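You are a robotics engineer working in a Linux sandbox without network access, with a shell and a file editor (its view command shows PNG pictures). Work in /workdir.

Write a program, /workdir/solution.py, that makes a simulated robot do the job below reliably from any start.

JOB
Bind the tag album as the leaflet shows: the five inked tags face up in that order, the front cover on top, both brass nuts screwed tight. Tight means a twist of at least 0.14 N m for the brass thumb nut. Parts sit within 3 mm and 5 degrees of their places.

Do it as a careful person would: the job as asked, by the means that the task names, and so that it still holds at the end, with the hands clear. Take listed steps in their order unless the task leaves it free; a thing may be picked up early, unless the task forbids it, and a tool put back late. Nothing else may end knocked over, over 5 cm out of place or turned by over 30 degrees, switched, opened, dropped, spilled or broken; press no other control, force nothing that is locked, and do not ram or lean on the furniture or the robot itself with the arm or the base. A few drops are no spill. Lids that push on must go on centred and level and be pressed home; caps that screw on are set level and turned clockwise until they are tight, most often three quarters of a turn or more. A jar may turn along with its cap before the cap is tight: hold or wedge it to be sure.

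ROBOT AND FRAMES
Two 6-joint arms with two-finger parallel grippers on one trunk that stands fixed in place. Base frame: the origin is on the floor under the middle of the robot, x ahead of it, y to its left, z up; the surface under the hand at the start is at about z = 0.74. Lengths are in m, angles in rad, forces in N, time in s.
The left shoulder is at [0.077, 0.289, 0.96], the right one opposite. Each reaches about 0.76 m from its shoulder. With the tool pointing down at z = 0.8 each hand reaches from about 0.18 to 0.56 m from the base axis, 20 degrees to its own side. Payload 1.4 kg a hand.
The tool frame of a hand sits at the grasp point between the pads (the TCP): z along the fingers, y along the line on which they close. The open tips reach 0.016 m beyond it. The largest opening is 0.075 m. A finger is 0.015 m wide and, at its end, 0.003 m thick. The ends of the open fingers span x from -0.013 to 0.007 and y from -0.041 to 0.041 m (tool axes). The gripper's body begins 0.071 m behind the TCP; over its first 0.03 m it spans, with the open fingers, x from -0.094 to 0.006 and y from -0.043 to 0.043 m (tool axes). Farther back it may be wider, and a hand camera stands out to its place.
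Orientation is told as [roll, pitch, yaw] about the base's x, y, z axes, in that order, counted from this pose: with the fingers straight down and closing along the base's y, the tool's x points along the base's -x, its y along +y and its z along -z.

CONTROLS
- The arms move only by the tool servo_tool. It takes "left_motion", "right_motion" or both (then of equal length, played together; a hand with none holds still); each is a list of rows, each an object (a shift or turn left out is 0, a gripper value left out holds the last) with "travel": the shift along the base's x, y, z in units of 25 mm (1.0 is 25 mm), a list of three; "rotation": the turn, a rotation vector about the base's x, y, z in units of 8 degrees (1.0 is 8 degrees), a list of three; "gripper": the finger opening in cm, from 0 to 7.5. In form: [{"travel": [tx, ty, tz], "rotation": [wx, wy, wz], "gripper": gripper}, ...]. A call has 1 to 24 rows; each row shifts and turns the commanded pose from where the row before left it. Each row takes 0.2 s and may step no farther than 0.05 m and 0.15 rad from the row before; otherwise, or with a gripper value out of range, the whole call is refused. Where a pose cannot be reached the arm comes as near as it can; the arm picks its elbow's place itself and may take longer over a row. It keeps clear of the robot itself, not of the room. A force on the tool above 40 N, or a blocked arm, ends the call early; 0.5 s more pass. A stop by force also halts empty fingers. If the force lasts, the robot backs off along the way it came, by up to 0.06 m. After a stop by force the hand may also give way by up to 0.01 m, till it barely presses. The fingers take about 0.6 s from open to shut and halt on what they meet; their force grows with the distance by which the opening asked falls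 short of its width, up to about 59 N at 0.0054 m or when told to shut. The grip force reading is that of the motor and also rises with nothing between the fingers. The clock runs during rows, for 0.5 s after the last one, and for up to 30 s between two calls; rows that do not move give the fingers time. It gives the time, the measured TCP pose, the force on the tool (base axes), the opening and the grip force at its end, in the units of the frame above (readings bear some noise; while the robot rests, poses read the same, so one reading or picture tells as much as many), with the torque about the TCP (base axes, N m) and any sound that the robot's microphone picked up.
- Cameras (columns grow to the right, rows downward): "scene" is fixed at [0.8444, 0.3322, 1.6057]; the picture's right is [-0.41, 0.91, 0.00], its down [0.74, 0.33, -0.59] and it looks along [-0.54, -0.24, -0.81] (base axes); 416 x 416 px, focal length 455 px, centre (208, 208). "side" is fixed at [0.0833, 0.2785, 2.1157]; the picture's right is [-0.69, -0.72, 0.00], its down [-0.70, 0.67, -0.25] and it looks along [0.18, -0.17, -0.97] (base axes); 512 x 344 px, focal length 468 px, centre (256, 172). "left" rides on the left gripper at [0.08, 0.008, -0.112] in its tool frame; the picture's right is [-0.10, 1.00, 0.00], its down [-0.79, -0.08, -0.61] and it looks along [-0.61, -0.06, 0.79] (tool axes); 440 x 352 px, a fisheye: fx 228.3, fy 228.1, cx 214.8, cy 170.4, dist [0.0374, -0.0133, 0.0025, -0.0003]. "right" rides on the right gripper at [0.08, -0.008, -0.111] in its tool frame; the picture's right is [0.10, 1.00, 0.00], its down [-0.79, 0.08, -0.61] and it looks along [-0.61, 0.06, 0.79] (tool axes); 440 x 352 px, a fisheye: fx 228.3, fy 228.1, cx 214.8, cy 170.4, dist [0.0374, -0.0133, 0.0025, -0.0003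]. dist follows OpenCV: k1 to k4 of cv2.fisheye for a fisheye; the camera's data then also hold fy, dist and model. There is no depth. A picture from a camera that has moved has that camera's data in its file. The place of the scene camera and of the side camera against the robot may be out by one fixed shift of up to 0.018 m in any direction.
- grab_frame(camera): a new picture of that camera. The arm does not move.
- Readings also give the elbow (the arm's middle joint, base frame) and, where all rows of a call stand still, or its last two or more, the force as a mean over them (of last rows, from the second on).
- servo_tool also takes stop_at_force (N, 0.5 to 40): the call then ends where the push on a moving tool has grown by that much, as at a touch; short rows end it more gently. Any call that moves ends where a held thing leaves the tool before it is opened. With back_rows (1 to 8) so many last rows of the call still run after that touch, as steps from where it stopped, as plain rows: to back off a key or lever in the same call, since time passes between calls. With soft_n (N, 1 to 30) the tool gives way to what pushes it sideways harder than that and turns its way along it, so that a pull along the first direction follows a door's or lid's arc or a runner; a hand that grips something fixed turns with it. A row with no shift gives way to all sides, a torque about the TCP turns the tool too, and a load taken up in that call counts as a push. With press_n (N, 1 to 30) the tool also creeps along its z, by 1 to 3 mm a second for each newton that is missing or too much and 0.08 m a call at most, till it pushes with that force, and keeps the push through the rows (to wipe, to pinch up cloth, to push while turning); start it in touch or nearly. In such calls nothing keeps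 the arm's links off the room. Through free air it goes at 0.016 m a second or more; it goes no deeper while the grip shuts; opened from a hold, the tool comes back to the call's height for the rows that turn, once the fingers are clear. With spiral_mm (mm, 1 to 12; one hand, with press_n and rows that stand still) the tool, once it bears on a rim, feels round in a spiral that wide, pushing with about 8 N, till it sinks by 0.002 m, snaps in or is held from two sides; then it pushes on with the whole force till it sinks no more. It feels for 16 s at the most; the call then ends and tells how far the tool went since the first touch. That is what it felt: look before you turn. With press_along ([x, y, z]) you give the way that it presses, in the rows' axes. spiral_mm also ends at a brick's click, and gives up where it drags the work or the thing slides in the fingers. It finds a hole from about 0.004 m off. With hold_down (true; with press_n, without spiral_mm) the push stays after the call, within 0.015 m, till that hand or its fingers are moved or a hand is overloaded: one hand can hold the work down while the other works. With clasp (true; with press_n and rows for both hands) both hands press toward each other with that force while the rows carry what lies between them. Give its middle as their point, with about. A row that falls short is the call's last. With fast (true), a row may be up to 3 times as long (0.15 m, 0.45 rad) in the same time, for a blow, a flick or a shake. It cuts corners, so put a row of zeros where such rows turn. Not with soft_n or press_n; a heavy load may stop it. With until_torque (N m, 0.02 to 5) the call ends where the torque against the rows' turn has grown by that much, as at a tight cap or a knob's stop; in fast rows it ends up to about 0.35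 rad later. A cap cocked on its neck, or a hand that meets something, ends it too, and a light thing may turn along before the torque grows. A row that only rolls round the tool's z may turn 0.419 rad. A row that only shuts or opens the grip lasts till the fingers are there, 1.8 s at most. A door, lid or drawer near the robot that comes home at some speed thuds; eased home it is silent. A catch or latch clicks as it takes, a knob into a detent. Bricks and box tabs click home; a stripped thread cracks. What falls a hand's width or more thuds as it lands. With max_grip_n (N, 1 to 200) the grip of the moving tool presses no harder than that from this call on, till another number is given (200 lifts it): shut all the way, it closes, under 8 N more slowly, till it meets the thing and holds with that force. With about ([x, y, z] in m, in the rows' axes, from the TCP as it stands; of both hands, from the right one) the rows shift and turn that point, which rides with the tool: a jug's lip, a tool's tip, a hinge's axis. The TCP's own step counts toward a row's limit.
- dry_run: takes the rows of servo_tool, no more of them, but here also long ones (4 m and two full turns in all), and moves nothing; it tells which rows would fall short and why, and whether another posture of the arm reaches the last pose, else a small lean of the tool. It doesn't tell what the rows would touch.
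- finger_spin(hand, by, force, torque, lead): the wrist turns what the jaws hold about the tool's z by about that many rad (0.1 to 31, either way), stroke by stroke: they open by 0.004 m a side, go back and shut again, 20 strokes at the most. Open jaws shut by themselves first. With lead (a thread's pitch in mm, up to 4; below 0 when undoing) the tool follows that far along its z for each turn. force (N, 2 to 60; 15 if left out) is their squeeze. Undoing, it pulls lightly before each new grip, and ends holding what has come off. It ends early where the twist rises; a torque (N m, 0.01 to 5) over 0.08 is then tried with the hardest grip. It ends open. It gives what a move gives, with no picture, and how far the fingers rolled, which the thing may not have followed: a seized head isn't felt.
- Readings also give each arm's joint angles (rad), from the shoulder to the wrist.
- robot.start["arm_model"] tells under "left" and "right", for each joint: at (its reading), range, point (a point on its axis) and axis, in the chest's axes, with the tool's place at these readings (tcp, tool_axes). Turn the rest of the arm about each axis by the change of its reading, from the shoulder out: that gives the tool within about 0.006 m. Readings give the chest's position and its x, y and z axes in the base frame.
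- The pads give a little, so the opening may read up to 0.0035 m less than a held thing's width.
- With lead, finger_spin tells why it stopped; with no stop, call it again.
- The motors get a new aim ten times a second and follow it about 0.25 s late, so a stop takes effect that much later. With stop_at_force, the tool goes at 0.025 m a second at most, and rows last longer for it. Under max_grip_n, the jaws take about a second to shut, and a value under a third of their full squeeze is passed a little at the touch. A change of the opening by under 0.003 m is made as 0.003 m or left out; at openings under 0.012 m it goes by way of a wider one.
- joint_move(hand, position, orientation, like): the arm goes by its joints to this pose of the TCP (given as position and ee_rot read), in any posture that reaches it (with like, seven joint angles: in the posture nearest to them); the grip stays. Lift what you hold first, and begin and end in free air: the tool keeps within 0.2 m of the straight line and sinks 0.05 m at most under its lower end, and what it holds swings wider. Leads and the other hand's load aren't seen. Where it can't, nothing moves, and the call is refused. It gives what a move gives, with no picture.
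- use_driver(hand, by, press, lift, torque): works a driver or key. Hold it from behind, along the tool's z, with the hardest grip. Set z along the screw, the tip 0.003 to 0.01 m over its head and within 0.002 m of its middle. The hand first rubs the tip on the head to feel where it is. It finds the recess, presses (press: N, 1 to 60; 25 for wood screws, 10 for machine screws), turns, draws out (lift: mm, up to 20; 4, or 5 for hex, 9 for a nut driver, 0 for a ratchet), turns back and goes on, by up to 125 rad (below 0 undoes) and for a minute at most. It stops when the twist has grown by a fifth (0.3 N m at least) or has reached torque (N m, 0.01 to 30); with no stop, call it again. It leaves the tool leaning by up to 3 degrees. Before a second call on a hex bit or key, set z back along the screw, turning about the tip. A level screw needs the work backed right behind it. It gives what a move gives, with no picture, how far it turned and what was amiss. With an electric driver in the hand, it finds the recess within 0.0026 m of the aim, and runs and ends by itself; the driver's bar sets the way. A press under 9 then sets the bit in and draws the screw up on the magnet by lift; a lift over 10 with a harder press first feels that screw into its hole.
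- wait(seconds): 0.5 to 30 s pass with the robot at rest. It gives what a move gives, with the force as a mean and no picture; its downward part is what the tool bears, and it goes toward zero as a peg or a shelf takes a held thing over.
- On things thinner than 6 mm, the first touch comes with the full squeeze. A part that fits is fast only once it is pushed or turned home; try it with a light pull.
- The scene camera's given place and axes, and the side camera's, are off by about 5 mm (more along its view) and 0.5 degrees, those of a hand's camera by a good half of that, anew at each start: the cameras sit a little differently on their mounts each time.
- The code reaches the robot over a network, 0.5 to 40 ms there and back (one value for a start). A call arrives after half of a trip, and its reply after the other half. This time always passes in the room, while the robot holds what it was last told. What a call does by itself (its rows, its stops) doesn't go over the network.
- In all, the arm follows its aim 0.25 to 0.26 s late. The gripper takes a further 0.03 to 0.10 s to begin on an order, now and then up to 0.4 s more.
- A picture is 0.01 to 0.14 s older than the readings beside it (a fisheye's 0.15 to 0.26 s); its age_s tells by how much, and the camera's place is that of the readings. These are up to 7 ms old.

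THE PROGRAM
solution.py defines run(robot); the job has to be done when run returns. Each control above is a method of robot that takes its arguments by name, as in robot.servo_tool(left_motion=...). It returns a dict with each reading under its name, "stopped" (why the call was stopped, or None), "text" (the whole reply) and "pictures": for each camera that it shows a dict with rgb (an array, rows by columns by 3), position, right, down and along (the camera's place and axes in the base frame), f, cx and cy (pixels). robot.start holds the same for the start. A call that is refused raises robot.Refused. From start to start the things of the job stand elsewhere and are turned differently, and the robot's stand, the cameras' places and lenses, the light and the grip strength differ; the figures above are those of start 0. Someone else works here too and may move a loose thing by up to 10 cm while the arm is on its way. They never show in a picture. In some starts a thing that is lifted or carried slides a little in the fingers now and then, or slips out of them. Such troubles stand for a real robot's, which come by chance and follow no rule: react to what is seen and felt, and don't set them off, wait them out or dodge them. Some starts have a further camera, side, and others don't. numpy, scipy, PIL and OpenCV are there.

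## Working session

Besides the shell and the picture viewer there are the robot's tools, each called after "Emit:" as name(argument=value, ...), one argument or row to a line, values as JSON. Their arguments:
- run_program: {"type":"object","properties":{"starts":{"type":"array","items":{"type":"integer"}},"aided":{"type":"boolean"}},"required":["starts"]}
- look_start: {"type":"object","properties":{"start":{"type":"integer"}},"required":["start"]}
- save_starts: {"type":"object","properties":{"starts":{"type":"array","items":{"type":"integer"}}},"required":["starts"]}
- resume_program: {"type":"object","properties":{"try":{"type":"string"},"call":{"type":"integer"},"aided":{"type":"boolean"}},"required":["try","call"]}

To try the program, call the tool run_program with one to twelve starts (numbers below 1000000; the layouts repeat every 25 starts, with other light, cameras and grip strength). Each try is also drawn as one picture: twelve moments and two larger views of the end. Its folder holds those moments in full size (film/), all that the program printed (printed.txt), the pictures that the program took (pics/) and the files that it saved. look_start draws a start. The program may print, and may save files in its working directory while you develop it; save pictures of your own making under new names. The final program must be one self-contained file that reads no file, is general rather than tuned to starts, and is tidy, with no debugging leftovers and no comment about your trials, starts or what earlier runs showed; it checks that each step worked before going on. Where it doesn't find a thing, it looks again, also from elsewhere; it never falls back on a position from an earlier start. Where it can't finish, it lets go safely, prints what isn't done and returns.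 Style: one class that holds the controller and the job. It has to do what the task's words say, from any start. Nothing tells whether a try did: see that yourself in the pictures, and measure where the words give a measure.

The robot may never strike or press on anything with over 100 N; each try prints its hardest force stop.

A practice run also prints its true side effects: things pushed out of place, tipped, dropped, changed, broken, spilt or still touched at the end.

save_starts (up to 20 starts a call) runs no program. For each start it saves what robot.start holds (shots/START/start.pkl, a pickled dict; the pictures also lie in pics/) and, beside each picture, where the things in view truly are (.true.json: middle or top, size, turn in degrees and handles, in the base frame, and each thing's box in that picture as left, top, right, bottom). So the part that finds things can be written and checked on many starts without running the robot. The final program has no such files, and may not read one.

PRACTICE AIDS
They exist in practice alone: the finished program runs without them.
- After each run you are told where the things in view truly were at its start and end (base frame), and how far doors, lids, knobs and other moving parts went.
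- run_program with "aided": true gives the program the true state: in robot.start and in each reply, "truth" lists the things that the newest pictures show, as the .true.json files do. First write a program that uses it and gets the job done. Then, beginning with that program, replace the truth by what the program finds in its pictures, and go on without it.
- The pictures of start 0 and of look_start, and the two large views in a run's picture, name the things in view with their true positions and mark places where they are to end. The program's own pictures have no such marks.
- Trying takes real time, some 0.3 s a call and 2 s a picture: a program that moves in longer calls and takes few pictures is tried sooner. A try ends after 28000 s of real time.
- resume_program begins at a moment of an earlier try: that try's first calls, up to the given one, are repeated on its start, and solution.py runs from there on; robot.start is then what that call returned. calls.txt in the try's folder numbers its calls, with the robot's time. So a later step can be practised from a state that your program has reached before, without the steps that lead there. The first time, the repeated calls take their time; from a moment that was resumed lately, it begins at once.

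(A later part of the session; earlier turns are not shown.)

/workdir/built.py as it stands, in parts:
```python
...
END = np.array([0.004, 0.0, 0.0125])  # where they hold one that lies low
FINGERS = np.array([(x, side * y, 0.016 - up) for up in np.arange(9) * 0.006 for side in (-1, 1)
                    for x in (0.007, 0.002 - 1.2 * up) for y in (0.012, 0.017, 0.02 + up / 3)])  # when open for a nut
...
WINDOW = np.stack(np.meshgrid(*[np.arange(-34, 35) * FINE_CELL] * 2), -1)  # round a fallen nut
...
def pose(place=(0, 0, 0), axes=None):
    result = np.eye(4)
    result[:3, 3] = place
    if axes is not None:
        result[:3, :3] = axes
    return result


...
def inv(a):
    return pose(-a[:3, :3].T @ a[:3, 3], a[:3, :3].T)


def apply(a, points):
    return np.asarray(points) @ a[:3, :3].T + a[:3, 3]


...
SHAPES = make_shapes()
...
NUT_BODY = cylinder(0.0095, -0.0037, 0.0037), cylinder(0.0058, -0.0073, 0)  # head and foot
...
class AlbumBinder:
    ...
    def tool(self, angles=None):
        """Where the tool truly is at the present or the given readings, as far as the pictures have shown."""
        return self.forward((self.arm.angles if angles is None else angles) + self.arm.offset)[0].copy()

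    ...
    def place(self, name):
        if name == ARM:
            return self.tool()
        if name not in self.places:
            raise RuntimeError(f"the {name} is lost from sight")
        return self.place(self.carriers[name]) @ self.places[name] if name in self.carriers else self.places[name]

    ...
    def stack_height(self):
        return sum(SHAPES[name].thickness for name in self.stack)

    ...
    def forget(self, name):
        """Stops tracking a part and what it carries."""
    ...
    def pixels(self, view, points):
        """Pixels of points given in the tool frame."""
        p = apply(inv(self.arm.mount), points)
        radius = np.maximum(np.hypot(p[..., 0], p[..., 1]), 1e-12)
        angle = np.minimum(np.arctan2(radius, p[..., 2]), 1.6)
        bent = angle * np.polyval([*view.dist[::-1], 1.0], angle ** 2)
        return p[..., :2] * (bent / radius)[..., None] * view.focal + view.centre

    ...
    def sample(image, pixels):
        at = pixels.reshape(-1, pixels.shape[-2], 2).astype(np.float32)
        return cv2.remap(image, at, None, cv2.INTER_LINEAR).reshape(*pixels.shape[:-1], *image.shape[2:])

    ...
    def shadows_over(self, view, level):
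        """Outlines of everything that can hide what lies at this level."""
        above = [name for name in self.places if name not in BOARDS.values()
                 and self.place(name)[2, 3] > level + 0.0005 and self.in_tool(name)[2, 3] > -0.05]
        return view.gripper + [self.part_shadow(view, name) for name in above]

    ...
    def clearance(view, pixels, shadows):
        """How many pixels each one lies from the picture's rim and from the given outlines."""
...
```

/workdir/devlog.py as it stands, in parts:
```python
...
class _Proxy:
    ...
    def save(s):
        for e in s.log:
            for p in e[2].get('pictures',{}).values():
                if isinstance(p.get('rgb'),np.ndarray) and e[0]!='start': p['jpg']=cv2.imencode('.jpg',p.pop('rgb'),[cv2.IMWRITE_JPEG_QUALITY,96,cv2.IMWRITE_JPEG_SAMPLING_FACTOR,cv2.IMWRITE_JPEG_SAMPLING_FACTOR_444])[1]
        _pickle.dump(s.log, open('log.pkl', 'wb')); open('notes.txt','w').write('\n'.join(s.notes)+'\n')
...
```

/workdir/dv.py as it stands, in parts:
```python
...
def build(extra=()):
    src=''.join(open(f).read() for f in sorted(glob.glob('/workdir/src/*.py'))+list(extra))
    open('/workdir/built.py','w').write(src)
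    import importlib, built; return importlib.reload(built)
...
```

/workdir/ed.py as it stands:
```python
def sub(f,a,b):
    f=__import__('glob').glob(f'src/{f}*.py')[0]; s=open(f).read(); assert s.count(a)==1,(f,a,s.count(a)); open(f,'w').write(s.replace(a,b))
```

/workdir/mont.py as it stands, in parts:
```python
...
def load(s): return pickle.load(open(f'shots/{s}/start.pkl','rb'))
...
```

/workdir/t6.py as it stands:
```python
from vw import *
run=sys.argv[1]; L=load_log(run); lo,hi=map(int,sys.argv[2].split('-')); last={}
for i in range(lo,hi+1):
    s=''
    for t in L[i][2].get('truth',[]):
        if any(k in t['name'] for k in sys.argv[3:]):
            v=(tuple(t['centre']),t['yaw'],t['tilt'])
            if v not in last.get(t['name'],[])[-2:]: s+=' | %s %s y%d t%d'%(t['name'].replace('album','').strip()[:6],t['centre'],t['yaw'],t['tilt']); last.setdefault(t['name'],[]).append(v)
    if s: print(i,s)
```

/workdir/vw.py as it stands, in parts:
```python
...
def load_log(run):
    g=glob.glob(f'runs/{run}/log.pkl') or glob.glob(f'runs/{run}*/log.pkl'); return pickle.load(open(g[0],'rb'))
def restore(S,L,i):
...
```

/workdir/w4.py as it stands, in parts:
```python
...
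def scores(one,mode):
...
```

View /workdir/v/a.png

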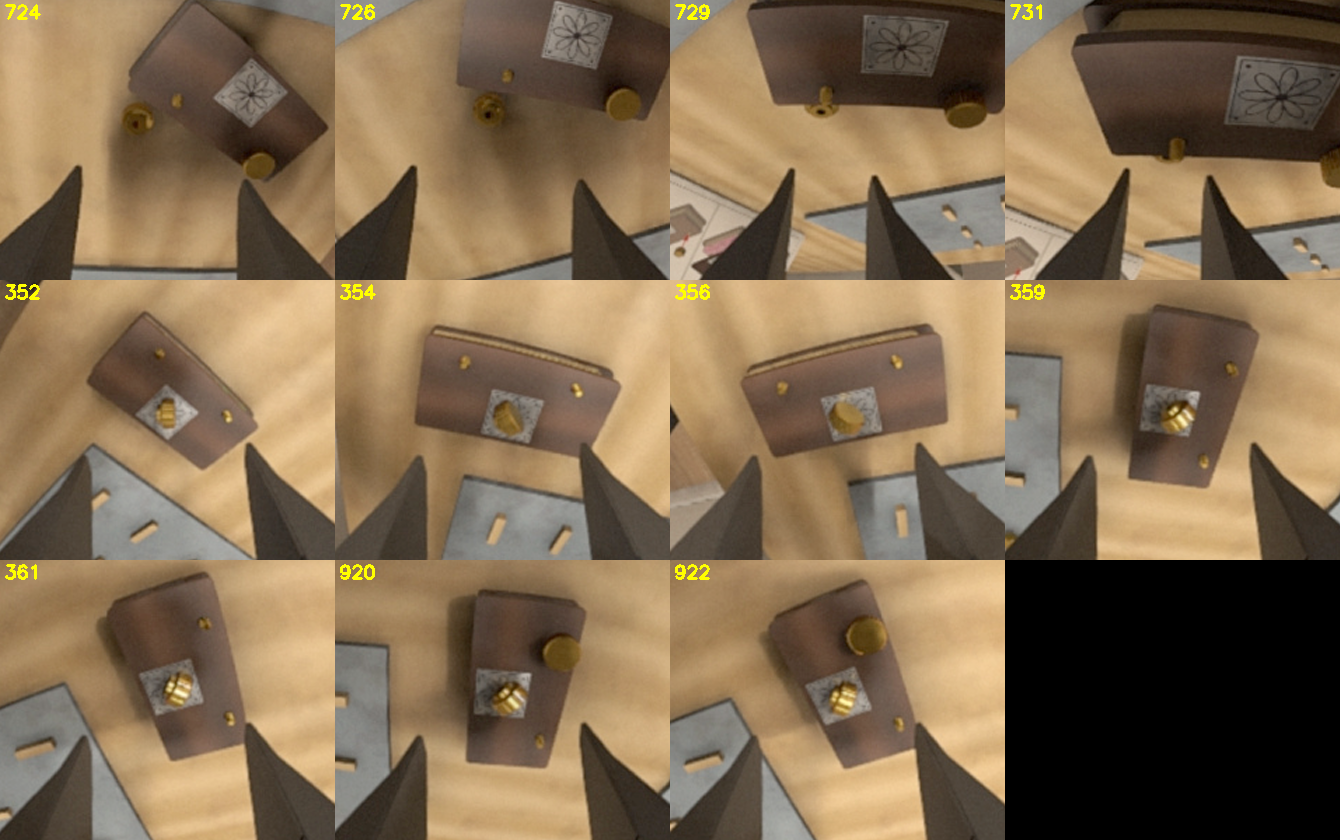

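```bash
cd /workdir && export OMP_NUM_THREADS=1 && grep -v "settle\| try \|signs\|refit\| turn \|== screw" runs/048_start21/notes.txt | grep -A40 "DROP second" | grep -v "False$" | cut -c1-110 | head -40; cat > w10.py <<'E'
import sys; from vw import *
S=build(); tiles=[]
for run,idx in (('048_start21',[352,354,359,361,920,922]),('047_start12',[907,909])):
    L=load_log(run)
    for i in idx:
        b,v,m=restore(S,L,i)
        p=(b.place(S.FALLEN) if S.FALLEN in b.places and i!=361 else S.pose((.3665,.0282,.772)))[:3,3]
        sight=p-(b.tool()@b.arm.mount)[:3,3]; across=S.null_space([sight]); w=p+S.WINDOW@across.T
        px=b.pixels(v,S.apply(S.inv(b.tool()),w)); im=b.sample(v.image,px)
        _,g,bl=np.log(im/128+.04).transpose(2,0,1); y=g-bl-np.median(g-bl)/2
        br=np.clip((y-.2)/.12,-1,1)
        raw=np.clip(im*np.median(b.arm.woods,axis=0)/128,0,255).astype(np.uint8)
        G=lambda a:np.dstack([np.clip(a,0,255).astype(np.uint8)]*3)
        tiles.append(cv2.resize(np.vstack([raw,G(127+127*br),G(127+300*y),G(127+127*g)]),None,fx=2.3,fy=2.3,interpolation=cv2.INTER_NEAREST))
save('v/a.png',np.hstack(tiles))
E
python w10.py
```

```text
975 1407s l DROP second nut [396.2  63.8 794.5]
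977 1411s l MISHAP dropped second nut
984 1420s l spot 6 6 1.15 [403.5  48.3 772.1] True
986 1423s l spot 6 6 0.75 [402.6  47.9 772.1] True
988 1426s l spot 6 17 0.68 [403.8  48.8 772.1] True
991 1433s l spot 6 9 0.82 [408.3  46.1 772.1] True
993 1436s l spot 6 6 1.02 [410.7  45.2 772.1] True
993 1436s l rests 6 [-63, -103, -113, -86, -74, -24, 0, -19, -49, -60, -78, -115, -143, -138, -123, -100, -75,
994 1437s l tip 0.2 0.15 1.57 0.15 0
996 1439s l spot 6 5 0.89 [410.7  45.2 772.1] True
998 1441s l spot 6 7 0.99 [409.5  43.4 772.1] True
1000 1443s l spot 6 6 1.04 [410.3  46.9 772.1] True
1001 1445s l grip fallen nut 0.0192 21.5
1016 1470s l spot 11 11 0.64 [361.1  31.8 772.1] True
1018 1473s l spot 11 10 0.53 [361.1  31.8 772.1] True
1020 1476s l spot 11 11 0.77 [361.1  31.8 772.1] True
1023 1483s l spot 11 9 0.55 [360.3  31.6 772.1] True
1025 1486s l spot 11 9 0.37 [359.5  31.7 772.1] True
1025 1486s l spot 9 9 0.59 [359.3  32.4 772.1] True
1025 1486s l rests 9 [-22, -30, -24, -32, -37, -34, -26, -14, -5, 0, -10, -12, -9, -15, -18, -24, -30, -32, -2
1026 1487s l tip 0.99 0.15 1.57 0.15 0
1028 1489s l spot 9 9 0.37 [360.   33.9 772.1] True
1028 1489s l spot 9 9 0.43 [359.5  33.8 772.1] True
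1030 1491s l spot 8 8 0.5 [359.5  33.1 772.1] True
1032 1494s l spot 8 8 1.01 [360.4  33.2 772.1] True
1033 1496s l grip fallen nut 0.0 29.3
1033 1496s l MISHAP the fingers missed the fallen nut
1040 1507s l spot 0 0 1.09 [336.3  33.3 769.9] True
1042 1510s l spot 4 4 0.97 [336.2  33.4 772.1] True
1044 1513s l spot 4 23 0.88 [335.9  34.1 772.1] True
1047 1520s l spot 4 14 0.6 [336.1  32.  772.1] True
1049 1523s l spot 4 3 0.77 [334.7  34.4 772.1] True
1049 1523s l rests 4 [-27, -87, -11, -7, 0, -13, -42, -90, -107, -104, -84, -58, -40, -27, -13, -29, -37, -51,
1050 1524s l tip -0.32 0.15 1.57 0.15 0
1052 1527s l spot 4 4 0.94 [334.7  34.4 772.1] True
1054 1529s l spot 4 4 1.02 [335.4  33.9 772.1] True
1056 1531s l spot 4 6 0.99 [335.4  33.9 772.1] True
1057 1533s l grip fallen nut 0.0201 21.9
1073 1560s l spot 21 21 0.69 [358.4  34.9 772.1] True
1075 1563s l spot 21 21 0.55 [356.8  35.  772.1] True
```

View /workdir/v/a.png

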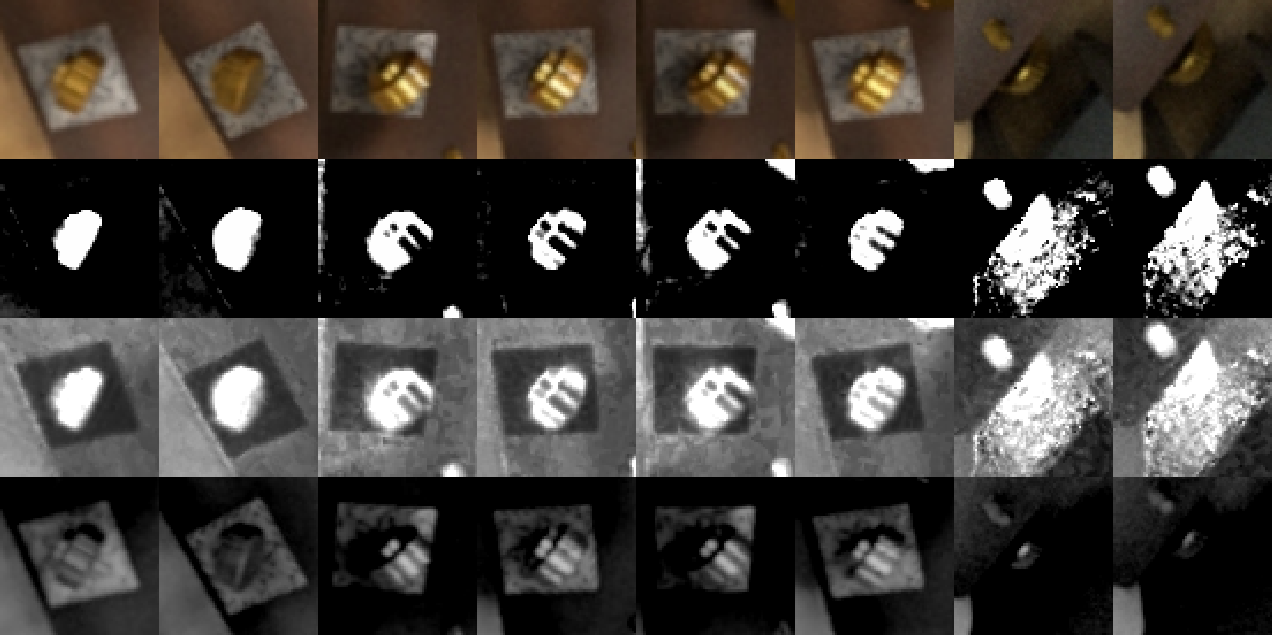

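```bash
cd /workdir && head -50 w1.py; echo ----; cat w8.py; echo ---; cat w7.py; ls runs | tail -40 | tr '\n' ' '
```

```text
"""collects the groups of views that precede each 'rests' line, with the true pose of the nut"""
from vw import *
import re
S=build(); groups=[]
for run in sys.argv[1:]:
  for d in sorted(glob.glob(f'runs/{run}*')):
    L=pickle.load(open(d+'/log.pkl','rb')); notes=open(d+'/notes.txt').read().split('\n'); cur=[]
    for l in notes:
        w=l.split()
        if len(w)<4: continue
        if w[3] in('MISHAP','grip','tip','=='): cur=[]
        if w[3]=='spot' and w[-1]=='True' and int(w[0]) not in cur: cur.append(int(w[0]))
        if w[3]=='rests':
            views=[]
            for i in cur[-5:]:
                b,v,m=restore(S,L,i)
                if S.FALLEN not in b.places: continue
                p=b.place(S.FALLEN)[:3,3]
                T=[t for j in range(i,max(i-12,0),-1) for t in L[j][2].get('truth',[]) if 'nut' in t['name']]
                t=min(T,key=lambda t:np.linalg.norm(np.array(t['centre'])-p)>0.02)
                views.append((i,t))
            if views: groups.append((d,int(w[4]),views))
            cur=[]
pickle.dump(groups,open('w1.pkl','wb'))
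for k,(d,r,v) in enumerate(groups): print(k,d[5:],'rest',r,v[0][0],len(v),v[-1][1]['centre'],v[-1][1]['tilt'],v[-1][1]['yaw'])
----
from vw import *
S=build()
for run,calls in (('046_start12',(235,237,239,249,259,293,295,327,329,339,347)),):
    L=load_log(run)
    for i in calls:
        s=''
        for murk in (0,40,50,60):
            S.MURK=murk; b,v=replay(S,L,i); b.say=lambda *a:None; b.examine(v)
            s+=' | '+' '.join('%d/%d'%(m.sum(),len(m)) for k,m in v.edges.items() if k in(S.BACK,b.stack[-1]))+(' ok' if S.BACK in b.places else ' LOST')
        print(i,s)
---
"""brightness and edge strength of the album's marks while a leaf is held over it"""
from vw import *; import os
S=build()
for d in sorted(glob.glob('runs/04[56]_*')+glob.glob('runs/04[01]_*')):
    if not os.path.exists(d+'/log.pkl'): continue
    L=pickle.load(open(d+'/log.pkl','rb')); fr=[]; n=[]
    for i,e in enumerate(L):
        if e[0]=='grab_frame' and isinstance(e[3],dict) and S.BACK in e[3]['edges']:
            st=e[3]['state']; m=np.concatenate([x[1] for k,x in e[3]['edges'].items() if k==S.BACK or st['carriers'].get(k)==S.BACK])
            if len(m)>=8: fr.append(m.mean())
    print(d[5:],len(fr),np.round(np.percentile(fr,[0,2,10,50])*100),end=' ; ')
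043_start113 043_start114 043_start115 043_start116 043_start117 043_start118 043_start119 043_start120 043_start121 043_start122 043_start123 044_start112 044_start115 044_start122 045_start1 045_start2 045_start3 045_start4 045_start5 045_start6 046_start10 046_start11 046_start12 046_start7 046_start8 046_start9 047_start10 047_start12 047_start13 047_start14 047_start15 047_start8 048_start10 048_start12 048_start16 048_start17 048_start18 048_start19 048_start20 048_start21 
```

```bash
cd /workdir && export OMP_NUM_THREADS=1 && python w1.py 045 046 047 048 | tail -3 && cat > w11.py <<'E'
from vw import *; import os
S=build(); G=pickle.load(open('w1.pkl','rb'))
if not os.path.exists('w11.pkl'):
    out=[]; last=None
    for d,r,views in G:
        if d!=last: L=pickle.load(open(d+'/log.pkl','rb')); last=d
        g=[]
        for i,t in views:
            b,v,m=restore(S,L,i); p=b.place(S.FALLEN)[:3,3]; b.forget(S.FALLEN)
            sight=p-(b.tool()@b.arm.mount)[:3,3]; across=S.null_space([sight]); w=p+S.WINDOW@across.T
            px=b.pixels(v,S.apply(S.inv(b.tool()),w))
            level=max(f for f in (S.SHAPES[S.BACK].level+b.stack_height(),.748,.74) if f<p[2])
            g.append((b.sample(v.image,px),b.clearance(v,px,b.shadows_over(v,level))>.5,sight,across))
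        out.append((d,views[0][0],views[-1][1]['tilt'],g))
    pickle.dump(out,open('w11.pkl','wb'))
D=pickle.load(open('w11.pkl','rb'))
def match(im,shown,sight,across,off=.04,close=0,thr=.2,blur=0,wid=.12):
    if blur: im=cv2.GaussianBlur(im,(0,0),blur)
    _,green,blue=np.log(im/128+off).transpose(2,0,1)
    y=green-blue-np.median(green-blue)/2
    if close: y=cv2.morphologyEx(y,cv2.MORPH_CLOSE,cv2.getStructuringElement(cv2.MORPH_ELLIPSE,(close,close)))
    brass=(np.clip((y-thr)/wid,-1,1)*shown).astype(np.float32)
    dark=np.minimum(cv2.GaussianBlur(green,(0,0),4)-cv2.GaussianBlur(green,(0,0),1.5),.4); sc=[]
    for rest in S.NUT_RESTS:
        tc,body=rest[:3,:3].T@across/S.FINE_CELL,np.zeros((41,41),np.float32)
        for c in S.NUT_BODY: cv2.fillConvexPoly(body,cv2.convexHull(((c@tc+20)*16).astype(np.int32)),1,shift=4)
        s=cv2.matchTemplate(brass,body,cv2.TM_CCORR)/600
        x,yy=np.rint(20+S.NUT_BODY[1][:,2].min()*tc[2]).astype(int); h=max(rest[:3,2]@sight/np.linalg.norm(sight),0)
        s+=h*(dark[yy:yy+len(s),x:x+len(s)]-.1*h); sc.append(s.max())
    return np.array(sc)
for o in [{},dict(close=7),dict(close=7,off=.1),dict(close=7,off=.1,thr=.15),dict(close=7,off=.1,thr=.15,wid=.08),dict(close=7,off=.15,thr=.12,wid=.08),dict(close=9,off=.1,thr=.15,blur=1),dict(close=7,off=.07,thr=.16,blur=1)]:
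    mins=[]; bad=[]; marg=[]; flip=[]
    for d,i,tilt,g in D:
        sc=np.array([match(*x,**o) for x in g]); t=sc.sum(0); k=t.argmax(); mins+=list(sc[:,k])
        cat=np.array([t[0],t[1],t[2:].max()]); true=0 if tilt<25 else 1 if tilt>150 else 2
        marg.append(cat[true]-np.delete(cat,true).max())
        if marg[-1]<0: bad.append((d[5:],i,int(tilt),int(k)))
        if k>1: flip.append(t[k]-t[2:][(k-2+np.arange(6,19))%24].max())
    print(o,'score',np.round(np.percentile(mins,[0,2,10,50]),2),'margin',np.round(np.percentile(marg,[5,15,50]),2),'flip',np.round(np.percentile(flip,[5,15,50]),2),len(bad),'/',len(D))
    print('     ',bad)
E
rm -f w11.pkl; python w11.py
```

```text
253 048_start21 rest 6 984 5 [0.406, 0.043, 0.772] 86 64.0
254 048_start21 rest 9 1016 5 [0.36, 0.029, 0.772] 86 141.0
255 048_start21 rest 4 1040 5 [0.331, 0.048, 0.769] 0 78.0
{} score [0.06 0.46 0.65 0.98] margin [-1.29 -0.19  0.4 ] flip [0.03 0.07 0.21] 48 / 256
      [('045_start1', 313, 45, 0), ('045_start1', 390, 0, 9), ('045_start1', 415, 0, 9), ('045_start2', 573, 0, 17), ('045_start6', 513, 0, 24), ('046_start10', 314, 180, 0), ('046_start10', 425, 0, 1), ('046_start11', 331, 0, 1), ('046_start8', 1117, 86, 0), ('046_start8', 1138, 86, 0), ('046_start8', 1161, 86, 0), ('046_start8', 1184, 86, 0), ('046_start8', 1205, 86, 0), ('046_start8', 1228, 86, 0), ('046_start8', 1249, 86, 0), ('046_start9', 697, 0, 18), ('047_start10', 440, 86, 0), ('047_start10', 477, 86, 1), ('047_start10', 673, 86, 0), ('047_start12', 521, 0, 10), ('047_start12', 753, 86, 1), ('047_start12', 879, 86, 1), ('047_start13', 539, 0, 22), ('047_start13', 607, 0, 1), ('047_start13', 644, 0, 17), ('047_start14', 328, 0, 10), ('047_start15', 475, 86, 0), ('047_start15', 919, 86, 0), ('048_start10', 717, 0, 1), ('048_start10',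 738, 0, 1), ('048_start10', 759, 0, 1), ('048_start10', 780, 0, 1), ('048_start10', 801, 0, 1), ('048_start10', 822, 0, 1), ('048_start10', 843, 0, 1), ('048_start10', 864, 0, 1), ('048_start10', 885, 0, 1), ('048_start10', 906, 0, 1), ('048_start10', 927, 0, 1), ('048_start10', 948, 0, 1), ('048_start10', 969, 0, 1), ('048_start10', 990, 0, 1), ('048_start17', 349, 86, 0), ('048_start17', 477, 86, 0), ('048_start19', 609, 0, 14), ('048_start19', 643, 0, 17), ('048_start20', 809, 0, 10), ('048_start21', 1040, 0, 4)]
{'close': 7} score [0.15 0.52 0.69 1.01] margin [-1.29 -0.28  0.4 ] flip [0.03 0.08 0.21] 53 / 256
      [('045_start1', 313, 45, 0), ('045_start1', 390, 0, 9), ('045_start1', 415, 0, 9), ('045_start2', 333, 86, 0), ('045_start2', 573, 0, 17), ('045_start6', 513, 0, 24), ('046_start10', 314, 180, 0), ('046_start10', 405, 0, 1), ('046_start10', 425, 0, 1), ('046_start10', 473, 0, 1), ('046_start11', 331, 0, 1), ('046_start8', 1117, 86, 0), ('046_start8', 1138, 86, 0), ('046_start8', 1161, 86, 0), ('046_start8', 1184, 86, 0), ('046_start8', 1205, 86, 0), ('046_start8', 1228, 86, 0), ('046_start8', 1249, 86, 0), ('047_start10', 440, 86, 0), ('047_start10', 477, 86, 1), ('047_start10', 626, 86, 1), ('047_start10', 673, 86, 0), ('047_start12', 521, 0, 10), ('047_start12', 703, 86, 0), ('047_start12', 753, 86, 1), ('047_start12', 879, 86, 1), ('047_start13', 539, 0, 22), ('047_start13', 607, 0, 1), ('047_start13', 644, 0, 17), ('047_start14', 328, 0, 10), ('047_start15', 428, 86, 1), ('047_start15', 475, 86, 0), ('047_start15', 919, 86, 0), ('048_start10', 717, 0, 1), ('048_start10', 738, 0, 1), ('048_start10', 759, 0, 1), ('048_start10', 780, 0, 1), ('048_start10', 801, 0, 1), ('048_start10', 822, 0, 1), ('048_start10', 843, 0, 1), ('048_start10', 864, 0, 1), ('048_start10',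 885, 0, 1), ('048_start10', 906, 0, 1), ('048_start10', 927, 0, 1), ('048_start10', 948, 0, 1), ('048_start10', 969, 0, 1), ('048_start10', 990, 0, 1), ('048_start17', 349, 86, 0), ('048_start17', 477, 86, 0), ('048_start19', 609, 0, 14), ('048_start19', 643, 0, 17), ('048_start20', 809, 0, 10), ('048_start21', 1040, 0, 4)]
{'close': 7, 'off': 0.1} score [0.06 0.49 0.66 0.97] margin [-1.22 -0.13  0.39] flip [0.02 0.05 0.16] 60 / 256
      [('045_start1', 313, 45, 0), ('045_start1', 390, 0, 9), ('045_start1', 415, 0, 9), ('045_start2', 333, 86, 0), ('045_start2', 573, 0, 17), ('045_start6', 513, 0, 24), ('046_start10', 314, 180, 0), ('046_start10', 425, 0, 1), ('046_start11', 331, 0, 1), ('046_start8', 1117, 86, 0), ('046_start8', 1138, 86, 0), ('046_start8', 1161, 86, 0), ('046_start8', 1184, 86, 0), ('046_start8', 1205, 86, 0), ('046_start8', 1228, 86, 0), ('046_start8', 1249, 86, 0), ('046_start9', 697, 0, 18), ('047_start10', 440, 86, 0), ('047_start10', 477, 86, 1), ('047_start10', 626, 86, 0), ('047_start10', 673, 86, 0), ('047_start12', 521, 0, 23), ('047_start12', 667, 0, 22), ('047_start12', 703, 86, 0), ('047_start12', 753, 86, 1), ('047_start12', 879, 86, 0), ('047_start13', 426, 0, 22), ('047_start13', 539, 0, 22), ('047_start13', 575, 0, 23), ('047_start13', 607, 0, 1), ('047_start13', 644, 0, 17), ('047_start13', 687, 0, 22), ('047_start14', 328, 0, 10), ('047_start14', 368, 0, 17), ('047_start14', 588, 0, 18), ('047_start15', 428, 86, 0), ('047_start15', 475, 86, 0), ('047_start15', 919, 86, 0), ('048_start10', 717, 0, 1), ('048_start10', 738, 0, 1), ('048_start10', 759, 0, 1), ('048_start10', 780, 0, 1), ('048_start10', 801, 0, 1), ('048_start10', 822, 0, 1), ('048_start10', 843, 0, 1), ('048_start10', 864, 0, 1), ('048_start10', 885, 0, 1), ('048_start10',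 906, 0, 1), ('048_start10', 927, 0, 1), ('048_start10', 948, 0, 1), ('048_start10', 969, 0, 1), ('048_start10', 990, 0, 1), ('048_start12', 464, 0, 23), ('048_start17', 349, 86, 0), ('048_start17', 477, 86, 0), ('048_start19', 609, 0, 14), ('048_start19', 643, 0, 17), ('048_start20', 809, 0, 10), ('048_start21', 946, 0, 18), ('048_start21', 1040, 0, 14)]
{'close': 7, 'off': 0.1, 'thr': 0.15} score [0.15 0.54 0.71 1.02] margin [-1.23 -0.25  0.4 ] flip [0.03 0.08 0.21] 49 / 256
      [('045_start1', 313, 45, 0), ('045_start1', 390, 0, 9), ('045_start1', 415, 0, 9), ('045_start2', 333, 86, 0), ('045_start2', 573, 0, 17), ('045_start6', 513, 0, 24), ('046_start10', 314, 180, 0), ('046_start10', 425, 0, 1), ('046_start11', 331, 0, 1), ('046_start8', 1117, 86, 0), ('046_start8', 1138, 86, 0), ('046_start8', 1161, 86, 0), ('046_start8', 1184, 86, 0), ('046_start8', 1205, 86, 0), ('046_start8', 1228, 86, 0), ('046_start8', 1249, 86, 0), ('047_start10', 440, 86, 0), ('047_start10', 477, 86, 1), ('047_start10', 626, 86, 0), ('047_start10', 673, 86, 0), ('047_start12', 703, 86, 0), ('047_start12', 753, 86, 0), ('047_start12', 879, 86, 0), ('047_start13', 539, 0, 22), ('047_start13', 607, 0, 1), ('047_start13', 644, 0, 17), ('047_start14', 328, 0, 10), ('047_start15', 428, 86, 1), ('047_start15', 475, 86, 0), ('047_start15', 919, 86, 0), ('048_start10', 717, 0, 1), ('048_start10', 738, 0, 1), ('048_start10', 759, 0, 1), ('048_start10', 780, 0, 1), ('048_start10', 801, 0, 1), ('048_start10', 822, 0, 1), ('048_start10', 843, 0, 1), ('048_start10', 864, 0, 1), ('048_start10', 885, 0, 1), ('048_start10', 906, 0, 1), ('048_start10', 927, 0, 1), ('048_start10', 948, 0, 1), ('048_start10', 969, 0, 1), ('048_start10', 990, 0, 1), ('048_start17', 349, 86, 0), ('048_start17', 477, 86, 0), ('048_start19',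 609, 0, 14), ('048_start19', 643, 0, 17), ('048_start20', 809, 0, 10)]
{'close': 7, 'off': 0.1, 'thr': 0.15, 'wid': 0.08} score [0.16 0.54 0.72 1.03] margin [-1.23 -0.31  0.4 ] flip [0.03 0.08 0.21] 49 / 256
      [('045_start1', 313, 45, 0), ('045_start1', 390, 0, 9), ('045_start1', 415, 0, 9), ('045_start2', 333, 86, 0), ('045_start2', 573, 0, 17), ('045_start6', 513, 0, 24), ('046_start10', 314, 180, 0), ('046_start10', 425, 0, 1), ('046_start11', 331, 0, 1), ('046_start8', 1117, 86, 0), ('046_start8', 1138, 86, 0), ('046_start8', 1161, 86, 0), ('046_start8', 1184, 86, 0), ('046_start8', 1205, 86, 0), ('046_start8', 1228, 86, 0), ('046_start8', 1249, 86, 0), ('047_start10', 440, 86, 0), ('047_start10', 477, 86, 1), ('047_start10', 626, 86, 1), ('047_start10', 673, 86, 0), ('047_start12', 703, 86, 0), ('047_start12', 753, 86, 0), ('047_start12', 879, 86, 0), ('047_start13', 539, 0, 22), ('047_start13', 607, 0, 1), ('047_start13', 644, 0, 17), ('047_start14', 328, 0, 10), ('047_start15', 428, 86, 1), ('047_start15', 475, 86, 0), ('047_start15', 919, 86, 0), ('048_start10', 717, 0, 1), ('048_start10', 738, 0, 1), ('048_start10', 759, 0, 1), ('048_start10', 780, 0, 1), ('048_start10', 801, 0, 1), ('048_start10', 822, 0, 1), ('048_start10', 843, 0, 1), ('048_start10', 864, 0, 1), ('048_start10', 885, 0, 1), ('048_start10', 906, 0, 1), ('048_start10', 927, 0, 1), ('048_start10', 948, 0, 1), ('048_start10', 969, 0, 1), ('048_start10', 990, 0, 1), ('048_start17', 349, 86, 0), ('048_start17', 477, 86, 0), ('048_start19', 609, 0, 14), ('048_start19', 643, 0, 17), ('048_start20', 809, 0, 10)]
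{'close': 7, 'off': 0.15, 'thr': 0.12, 'wid': 0.08} score [0.15 0.55 0.73 1.04] margin [-1.21 -0.32  0.4 ] flip [0.03 0.08 0.21] 51 / 256
      [('045_start1', 313, 45, 0), ('045_start1', 415, 0, 9), ('045_start2', 333, 86, 0), ('045_start2', 354, 86, 0), ('045_start2', 573, 0, 17), ('045_start3', 338, 86, 0), ('045_start3', 372, 86, 0), ('045_start3', 404, 86, 0), ('045_start6', 513, 0, 24), ('046_start10', 314, 180, 0), ('046_start11', 331, 0, 1), ('046_start8', 505, 90, 0), ('046_start8', 1117, 86, 0), ('046_start8', 1138, 86, 0), ('046_start8', 1161, 86, 0), ('046_start8', 1184, 86, 0), ('046_start8', 1205, 86, 0), ('046_start8', 1228, 86, 0), ('046_start8', 1249, 86, 0), ('047_start10', 440, 86, 0), ('047_start10', 477, 86, 0), ('047_start10', 626, 86, 0), ('047_start10', 673, 86, 0), ('047_start12', 703, 86, 0), ('047_start12', 753, 86, 0), ('047_start12', 879, 86, 0), ('047_start13', 539, 0, 22), ('047_start13', 607, 0, 1), ('047_start13', 644, 0, 17), ('047_start14', 328, 0, 10), ('047_start15', 428, 86, 1), ('047_start15', 475, 86, 0), ('047_start15', 919, 86, 0), ('048_start10', 717, 0, 1), ('048_start10', 738, 0, 1), ('048_start10', 759, 0, 1), ('048_start10', 780, 0, 1), ('048_start10', 801, 0, 1), ('048_start10', 822, 0, 1), ('048_start10', 843, 0, 1), ('048_start10', 864, 0, 1), ('048_start10', 885, 0, 1), ('048_start10', 906, 0, 1), ('048_start10', 927, 0, 1), ('048_start10', 948, 0, 1), ('048_start10', 969, 0, 1), ('048_start10', 990, 0, 1), ('048_start17', 349, 86, 0), ('048_start17', 477, 86, 0), ('048_start19', 609, 0, 14), ('048_start19', 643, 0, 17)]
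{'close': 9, 'off': 0.1, 'thr': 0.15, 'blur': 1} score [0.08 0.51 0.69 1.01] margin [-1.2  -0.21  0.4 ] flip [0.04 0.07 0.16] 52 / 256
      [('045_start1', 313, 45, 0), ('045_start1', 390, 0, 9), ('045_start1', 415, 0, 9), ('045_start2', 333, 86, 0), ('045_start2', 354, 86, 0), ('045_start2', 573, 0, 17), ('045_start6', 513, 0, 24), ('046_start10', 314, 180, 0), ('046_start11', 331, 0, 1), ('046_start8', 505, 90, 0), ('046_start8', 1117, 86, 0), ('046_start8', 1138, 86, 0), ('046_start8', 1161, 86, 0), ('046_start8', 1184, 86, 0), ('046_start8', 1205, 86, 0), ('046_start8', 1228, 86, 0), ('046_start8', 1249, 86, 0), ('046_start9', 697, 0, 18), ('047_start10', 440, 86, 0), ('047_start10', 477, 86, 0), ('047_start10', 626, 86, 0), ('047_start10', 673, 86, 0), ('047_start12', 521, 0, 23), ('047_start12', 703, 86, 0), ('047_start12', 753, 86, 0), ('047_start12', 879, 86, 0), ('047_start13', 539, 0, 22), ('047_start13', 607, 0, 1), ('047_start13', 644, 0, 17), ('047_start14', 328, 0, 10), ('047_start15', 428, 86, 0), ('047_start15', 475, 86, 0), ('047_start15', 919, 86, 0), ('048_start10', 717, 0, 1), ('048_start10', 738, 0, 1), ('048_start10', 759, 0, 1), ('048_start10', 780, 0, 1), ('048_start10', 801, 0, 1), ('048_start10', 822, 0, 1), ('048_start10', 843, 0, 1), ('048_start10', 864, 0, 1), ('048_start10', 885, 0, 1), ('048_start10', 906, 0, 1), ('048_start10', 927, 0, 1), ('048_start10', 948, 0, 1), ('048_start10', 969, 0, 1), ('048_start10', 990, 0, 1), ('048_start17', 349, 86, 0), ('048_start17', 477, 86, 0), ('048_start19', 609, 0, 14), ('048_start19', 643, 0, 17), ('048_start20', 809, 0, 10)]
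{'close': 7, 'off': 0.07, 'thr': 0.16, 'blur': 1} score [0.11 0.52 0.69 1.01] margin [-1.23 -0.2   0.4 ] flip [0.02 0.08 0.17] 52 / 256
      [('045_start1', 313, 45, 0), ('045_start1', 390, 0, 9), ('045_start1', 415, 0, 9), ('045_start2', 333, 86, 0), ('045_start2', 573, 0, 17), ('045_start6', 513, 0, 24), ('046_start10', 314, 180, 0), ('046_start10', 425, 0, 1), ('046_start11', 331, 0, 1), ('046_start8', 1117, 86, 0), ('046_start8', 1138, 86, 0), ('046_start8', 1161, 86, 0), ('046_start8', 1184, 86, 0), ('046_start8', 1205, 86, 0), ('046_start8', 1228, 86, 0), ('046_start8', 1249, 86, 0), ('046_start9', 697, 0, 18), ('047_start10', 440, 86, 0), ('047_start10', 477, 86, 0), ('047_start10', 626, 86, 0), ('047_start10', 673, 86, 0), ('047_start12', 521, 0, 23), ('047_start12', 703, 86, 0), ('047_start12', 753, 86, 0), ('047_start12', 879, 86, 0), ('047_start13', 539, 0, 22), ('047_start13', 607, 0, 1), ('047_start13', 644, 0, 17), ('047_start14', 328, 0, 10), ('047_start15', 428, 86, 0), ('047_start15', 475, 86, 0), ('047_start15', 919, 86, 0), ('048_start10', 717, 0, 1), ('048_start10', 738, 0, 1), ('048_start10', 759, 0, 1), ('048_start10', 780, 0, 1), ('048_start10', 801, 0, 1), ('048_start10', 822, 0, 1), ('048_start10', 843, 0, 1), ('048_start10', 864, 0, 1), ('048_start10', 885, 0, 1), ('048_start10', 906, 0, 1), ('048_start10', 927, 0, 1), ('048_start10', 948, 0, 1), ('048_start10', 969, 0, 1), ('048_start10', 990, 0, 1), ('048_start17', 349, 86, 0), ('048_start17', 477, 86, 0), ('048_start19', 609, 0, 14), ('048_start19', 643, 0, 17), ('048_start20', 809, 0, 10), ('048_start21', 1040, 0, 4)]
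```

```bash
cd /workdir && export OMP_NUM_THREADS=1 && python - <<'E'
from ed import sub
sub('30','''        _, green, blue = np.log(self.sample(view.image, pixels) / 128 + 0.04).transpose(2, 0, 1)
        yellow = green - blue - np.median(green - blue) / 2
''','''        _, green, blue = np.log(self.sample(view.image, pixels) / 128 + 0.1).transpose(2, 0, 1)
        yellow = cv2.morphologyEx(green - blue - np.median(green - blue) / 2, cv2.MORPH_CLOSE,  # closes over glints
                                  cv2.getStructuringElement(cv2.MORPH_ELLIPSE, (7, 7)))
''')
sub('30','(yellow - 0.2) / 0.12','(yellow - 0.15) / 0.12')
sub('30','if scores[best] > 0.4 and self.suits','if scores[best] > (0.2 if np.any(earlier_scores) else 0.4) and self.suits')
sub('40','''        """How many points of the fingers would at this pose be in a board, in the album or in what is on its posts."""
        points = apply(tool, FINGERS)
''','''        """How many points of the fingers and of the camera's line to them would be in a board, the album or a nut."""
        points = apply(tool, [*FINGERS, *np.linspace(END, self.arm.mount[:3, 3], 25)[2:10]])
''')
E
grep -v "settle\| try \|signs\|refit\| turn \|== screw\|spot" runs/048_start20/notes.txt | grep -A32 "DROP first" | cut -c1-110; grep "settle" runs/048_start20/notes.txt | awk '$5>=10' | cut -c1-110; echo;  grep "settle" runs/048_start16/notes.txt | awk '$5>=11' | cut -c1-110;  grep -v "settle\| try \|signs\|refit\| turn \|== screw\|spot" runs/048_start16/notes.txt | grep -A18 "DROP first" | cut -c1-110
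```

```text
290 358s r DROP first nut [426.6 -54.8 830.2]
292 361s r MISHAP dropped first nut
307 387s r rests 0 [0, -44, -107, -111, -109, -113, -127, -135, -122, -104, -84, -85, -93, -110, -114, -114, -
308 388s r tip -0.09 0.15 -1.57 0.15 0
337 416s r MISHAP the hand does not come to rest at the fallen nut
353 442s r rests 0 [0, -39, -112, -116, -120, -127, -121, -117, -98, -86, -78, -81, -99, -114, -115, -122, -12
354 442s r nut grip 0 0.35
354 442s r nut grip 0 0.35
383 474s r MISHAP the hand does not come to rest at the first nut
400 502s r rests 0 [0, -40, -109, -120, -119, -122, -116, -117, -105, -99, -91, -94, -108, -120, -120, -126, -
401 503s r tip -0.09 0.15 -1.57 0.15 0
430 534s r MISHAP the hand does not come to rest at the fallen nut
446 560s r rests 0 [0, -42, -112, -122, -120, -122, -116, -113, -99, -91, -88, -86, -97, -119, -116, -132, -12
447 561s r nut grip 0 0.25
447 561s r nut grip 0 0.25
476 590s r MISHAP the hand does not come to rest at the first nut
492 616s r rests 0 [0, -43, -114, -118, -120, -126, -123, -117, -100, -90, -85, -93, -105, -123, -118, -130, -
493 617s r tip -0.09 0.15 -1.57 0.15 0
502 627s r grip fallen nut 0.019 20.7
531 677s l rests 0 [0, -41, -50, -43, -36, -21, -14, -9, -9, -16, -29, -35, -42, -46, -45, -39, -22, -11, -9, 
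532 678s l nut grip 0 0.25
532 678s l nut grip 0 0.25
541 689s l grip first nut 0.019 21.5
552 699s l lower 0 [ 2.1 -1.4  5.2] 0.0 0 [-0.8, 0.2, -0.7]
554 701s l lower 1 [ 1.  -0.4 -2.9] 0.1 0 [-2.4, 2.3, 3.1]
557 705s l pull -2.9 0.2
566 719s l grip first nut 0.0186 58.9
579 746s l grip first nut 0.0186 59.1
592 772s l grip first nut 0.0186 58.7
605 799s l grip first nut 0.0186 59.0
618 825s l grip first nut 0.0186 60.0
629 850s l grip first nut 0.0182 59.4
646 880s l grip first nut 0.0186 59.0
334 412s r settle 10 3.41 [ 1.2  2.3 -4.5  5.9 -4.7  1.6]
336 414s r settle 11 3.49 [ 1.1  2.3 -4.6  4.7 -2.   0.9]
380 470s r settle 10 4.88 [ 2.6  2.6 -6.3 11.  -5.1 27.8]
382 472s r settle 11 4.67 [ 2.1  2.4 -6.2 14.4 -7.3 29.5]
427 530s r settle 10 4.54 [ 1.2  4.8 -5.2 12.7 -5.9  2.3]
429 531s r settle 11 4.49 [  1.2   4.7  -5.2  16.  -10.6   2.2]
473 586s r settle 10 4.72 [-0.8  2.  -7.   3.7 -1.7 -2. ]
475 588s r settle 11 4.5 [-0.7  1.7 -6.6  9.6  3.9 -2.6]

468 573s r settle 11 3.01 [ 2.7  3.3  6.8  7.9 -8.9  1.1]
470 575s r settle 12 3.03 [ 2.8  3.3  6.8  8.4 -7.1  1.4]
472 577s r settle 13 2.86 [ 2.7  3.1  6.7  7.9 -5.5  4.7]
474 579s r settle 14 2.75 [ 2.6  3.   6.9  8.9 -5.2  4.9]
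476 581s r settle 15 2.72 [ 2.6  3.   6.8  7.  -6.2  6.6]
478 582s r settle 16 2.74 [ 2.6  3.   6.7  6.8 -6.7  4.6]
480 584s r settle 17 2.74 [ 2.7  3.   6.7  6.7 -5.7  4.9]
482 586s r settle 18 2.75 [ 2.7  3.   6.7  7.5 -5.9  4.7]
484 588s r settle 19 2.69 [ 2.6  2.9  6.7  8.1 -5.7  4.8]
515 616s r settle 11 12.04 [  2.5   3.1  23.1  13.4  -0.8 -61.8]
517 618s r settle 12 11.58 [  2.6   2.9  22.6  23.8  -6.  -62.7]
519 621s r settle 13 11.39 [  2.6   2.9  22.4  23.8  -6.6 -61.2]
521 623s r settle 14 11.1 [  2.6   3.1  22.2  20.4  -8.4 -64.8]
523 626s r settle 15 11.46 [  2.6   2.9  22.5  22.8  -7.  -64. ]
322 396s r DROP first nut [342.7  -4.8 794.2]
324 399s r MISHAP dropped first nut
340 424s r rests 1 [-138, 0, -180, -177, -169, -169, -167, -175, -178, -180, -175, -171, -169, -176, -182, -18
341 425s r tip 0.7 0.15 -1.57 0.15 0
368 454s r grip fallen nut 0.0187 23.3
397 504s r rests 0 [0, -37, -42, -43, -51, -50, -40, -35, -33, -41, -57, -61, -62, -64, -52, -44, -45, -46, -4
398 505s r nut grip 0 0.25
398 505s r nut grip 0 0.25
411 518s r grip first nut 0.0191 22.0
430 535s r lower 0 [2.2 2.  7.3] 0.0 0 [1.5, 1.5, -0.9]
432 537s r lower 1 [-0.6 -0.5 -1.4] 0.1 0 [-2.1, -2.4, 3.5]
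434 539s r lower 2 [-0.6 -0.4 -1.5] 0.1 1 [-2.7, -1.0, 3.9]
436 540s r lower 3 [-0.5 -0.4 -1.6] 0.2 2 [-2.1, -2.3, 4.6]
438 542s r lower 4 [-0.6 -0.3 -1.6] 0.2 3 [-2.2, -2.2, 5.0]
443 549s r pull -1.6 5.5
485 590s r MISHAP the hand does not come to rest at the album back
504 ! servo_tool None ['heard: thud']
525 628s r MISHAP the hand does not come to rest at the album back
552 676s r rests 1 [-136, 0, -225, -211, -202, -205, -218, -227, -224, -227, -220, -212, -198, -213, -226, -23
```

```bash
cd /workdir && export OMP_NUM_THREADS=1 && python t6.py 048_start16 428-552 back nut | cut -c1-170 | head -40; python vw.py 048_start16 438,443,446,448,450,484,490,497,499,503,505,523 -b 100,0,340,220 -s 1.4 -c 4
```

```text
428  | back [0.373, -0.018, 0.755] y-88 t0 | brass  [0.373, -0.02, 0.768] y46 t180 | brass  [0.339, -0.001, 0.78] y133 t0
429  | brass  [0.341, 0.001, 0.782] y133 t0
430  | brass  [0.373, -0.02, 0.768] y46 t180
431  | brass  [0.373, -0.021, 0.768] y47 t180 | brass  [0.339, -0.002, 0.773] y133 t0
433  | brass  [0.339, -0.001, 0.773] y133 t0
434  | brass  [0.373, -0.021, 0.768] y47 t180
439  | back [0.374, -0.017, 0.758] y-88 t0 | brass  [0.374, -0.02, 0.771] y47 t180 | brass  [0.339, -0.001, 0.776] y133 t0
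440  | back [0.375, -0.016, 0.76] y-88 t1 | brass  [0.374, -0.019, 0.773] y47 t179 | brass  [0.34, 0.0, 0.778] y133 t1
441  | brass  [0.375, -0.019, 0.773] y47 t179
442  | back [0.376, -0.015, 0.763] y-88 t1 | brass  [0.375, -0.018, 0.776] y47 t179 | brass  [0.341, 0.001, 0.781] y133 t1
444  | back [0.375, -0.016, 0.776] y-88 t1 | brass  [0.375, -0.019, 0.789] y47 t179 | brass  [0.34, 0.001, 0.794] y133 t1
445  | back [0.373, -0.017, 0.759] y-87 t1 | brass  [0.373, -0.02, 0.772] y47 t179 | brass  [0.339, -0.001, 0.778] y134 t1
447  | back [0.376, -0.014, 0.768] y-87 t2 | brass  [0.376, -0.017, 0.781] y47 t178 | brass  [0.341, 0.002, 0.786] y134 t2
449  | back [0.38, -0.011, 0.778] y-87 t3 | brass  [0.379, -0.014, 0.791] y47 t177 | brass  [0.344, 0.005, 0.796] y134 t3
451  | back [0.382, -0.008, 0.787] y-87 t5 | brass  [0.381, -0.011, 0.799] y47 t175 | brass  [0.346, 0.007, 0.804] y134 t5
453  | back [0.385, -0.005, 0.796] y-87 t6 | brass  [0.383, -0.008, 0.808] y47 t174 | brass  [0.349, 0.01, 0.813] y134 t6
455  | back [0.386, -0.003, 0.803] y-88 t7 | brass  [0.385, -0.007, 0.815] y47 t173 | brass  [0.35, 0.012, 0.82] y133 t7
457  | back [0.387, -0.001, 0.808] y-88 t8 | brass  [0.386, -0.005, 0.821] y46 t172 | brass  [0.351, 0.014, 0.825] y133 t8
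459  | back [0.388, 0.0, 0.813] y-88 t8 | brass  [0.386, -0.004, 0.826] y45 t172 | brass  [0.352, 0.015, 0.83] y132 t8
460  | back [0.388, 0.0, 0.813] y-89 t8
461  | back [0.39, 0.002, 0.822] y-89 t10 | brass  [0.388, -0.002, 0.834] y45 t170 | brass  [0.354, 0.017, 0.839] y132 t10
463  | back [0.391, 0.004, 0.829] y-89 t10 | brass  [0.389, -0.001, 0.841] y44 t170 | brass  [0.355, 0.019, 0.846] y131 t10
465  | back [0.392, 0.005, 0.834] y-90 t11 | brass  [0.389, 0.0, 0.846] y44 t169 | brass  [0.356, 0.02, 0.851] y131 t11
467  | back [0.393, 0.007, 0.843] y-90 t12 | brass  [0.39, 0.002, 0.855] y43 t168 | brass  [0.357, 0.022, 0.859] y131 t12
469  | back [0.394, 0.008, 0.85] y-90 t13 | brass  [0.391, 0.003, 0.862] y43 t167 | brass  [0.358, 0.024, 0.867] y130 t13
471  | back [0.395, 0.01, 0.858] y-91 t14 | brass  [0.392, 0.004, 0.87] y42 t166 | brass  [0.359, 0.025, 0.874] y130 t14
473  | back [0.395, 0.011, 0.864] y-91 t15 | brass  [0.392, 0.005, 0.876] y42 t165 | brass  [0.359, 0.026, 0.88] y130 t15
475  | back [0.396, 0.012, 0.873] y-91 t16 | brass  [0.393, 0.007, 0.885] y41 t164 | brass  [0.36, 0.028, 0.889] y129 t16
477  | back [0.397, 0.013, 0.88] y-92 t17 | brass  [0.394, 0.008, 0.892] y41 t163 | brass  [0.361, 0.029, 0.897] y129 t17
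479  | back [0.398, 0.014, 0.89] y-92 t19 | brass  [0.394, 0.008, 0.901] y41 t161 | brass  [0.361, 0.03, 0.906] y129 t19
481  | back [0.398, 0.016, 0.899] y-92 t20 | brass  [0.395, 0.009, 0.91] y40 t160 | brass  [0.362, 0.031, 0.914] y129 t20
483  | back [0.398, 0.016, 0.904] y-92 t20 | brass  [0.395, 0.01, 0.915] y40 t160 | brass  [0.362, 0.031, 0.92] y128 t20
485  | back [0.399, 0.017, 0.913] y-92 t22 | brass  [0.395, 0.01, 0.924] y39 t158 | brass  [0.363, 0.032, 0.928] y128 t22
486  | back [0.387, 0.004, 0.94] y-93 t20 | brass  [0.383, -0.003, 0.951] y39 t160 | brass  [0.351, 0.019, 0.956] y128 t20
488  | back [0.383, 0.0, 0.927] y-94 t17 | brass  [0.379, -0.006, 0.938] y39 t163 | brass  [0.347, 0.016, 0.944] y127 t17
490  | back [0.388, -0.001, 0.923] y-94 t19 | brass  [0.384, -0.008, 0.935] y38 t161 | brass  [0.353, 0.016, 0.94] y126 t19
492  | back [0.387, -0.003, 0.923] y-95 t19 | brass  [0.383, -0.01, 0.934] y37 t161 | brass  [0.352, 0.014, 0.94] y126 t19
494  | back [0.387, -0.003, 0.929] y-95 t20 | brass  [0.383, -0.009, 0.94] y37 t160 | brass  [0.352, 0.014, 0.946] y126 t20
496  | back [0.388, -0.002, 0.936] y-95 t21 | brass  [0.383, -0.009, 0.947] y37 t159 | brass  [0.352, 0.014, 0.953] y126 t21
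498  | back [0.389, -0.002, 0.939] y-94 t21 | brass  [0.385, -0.008, 0.95] y38 t159 | brass  [0.353, 0.014, 0.955] y127 t21
```

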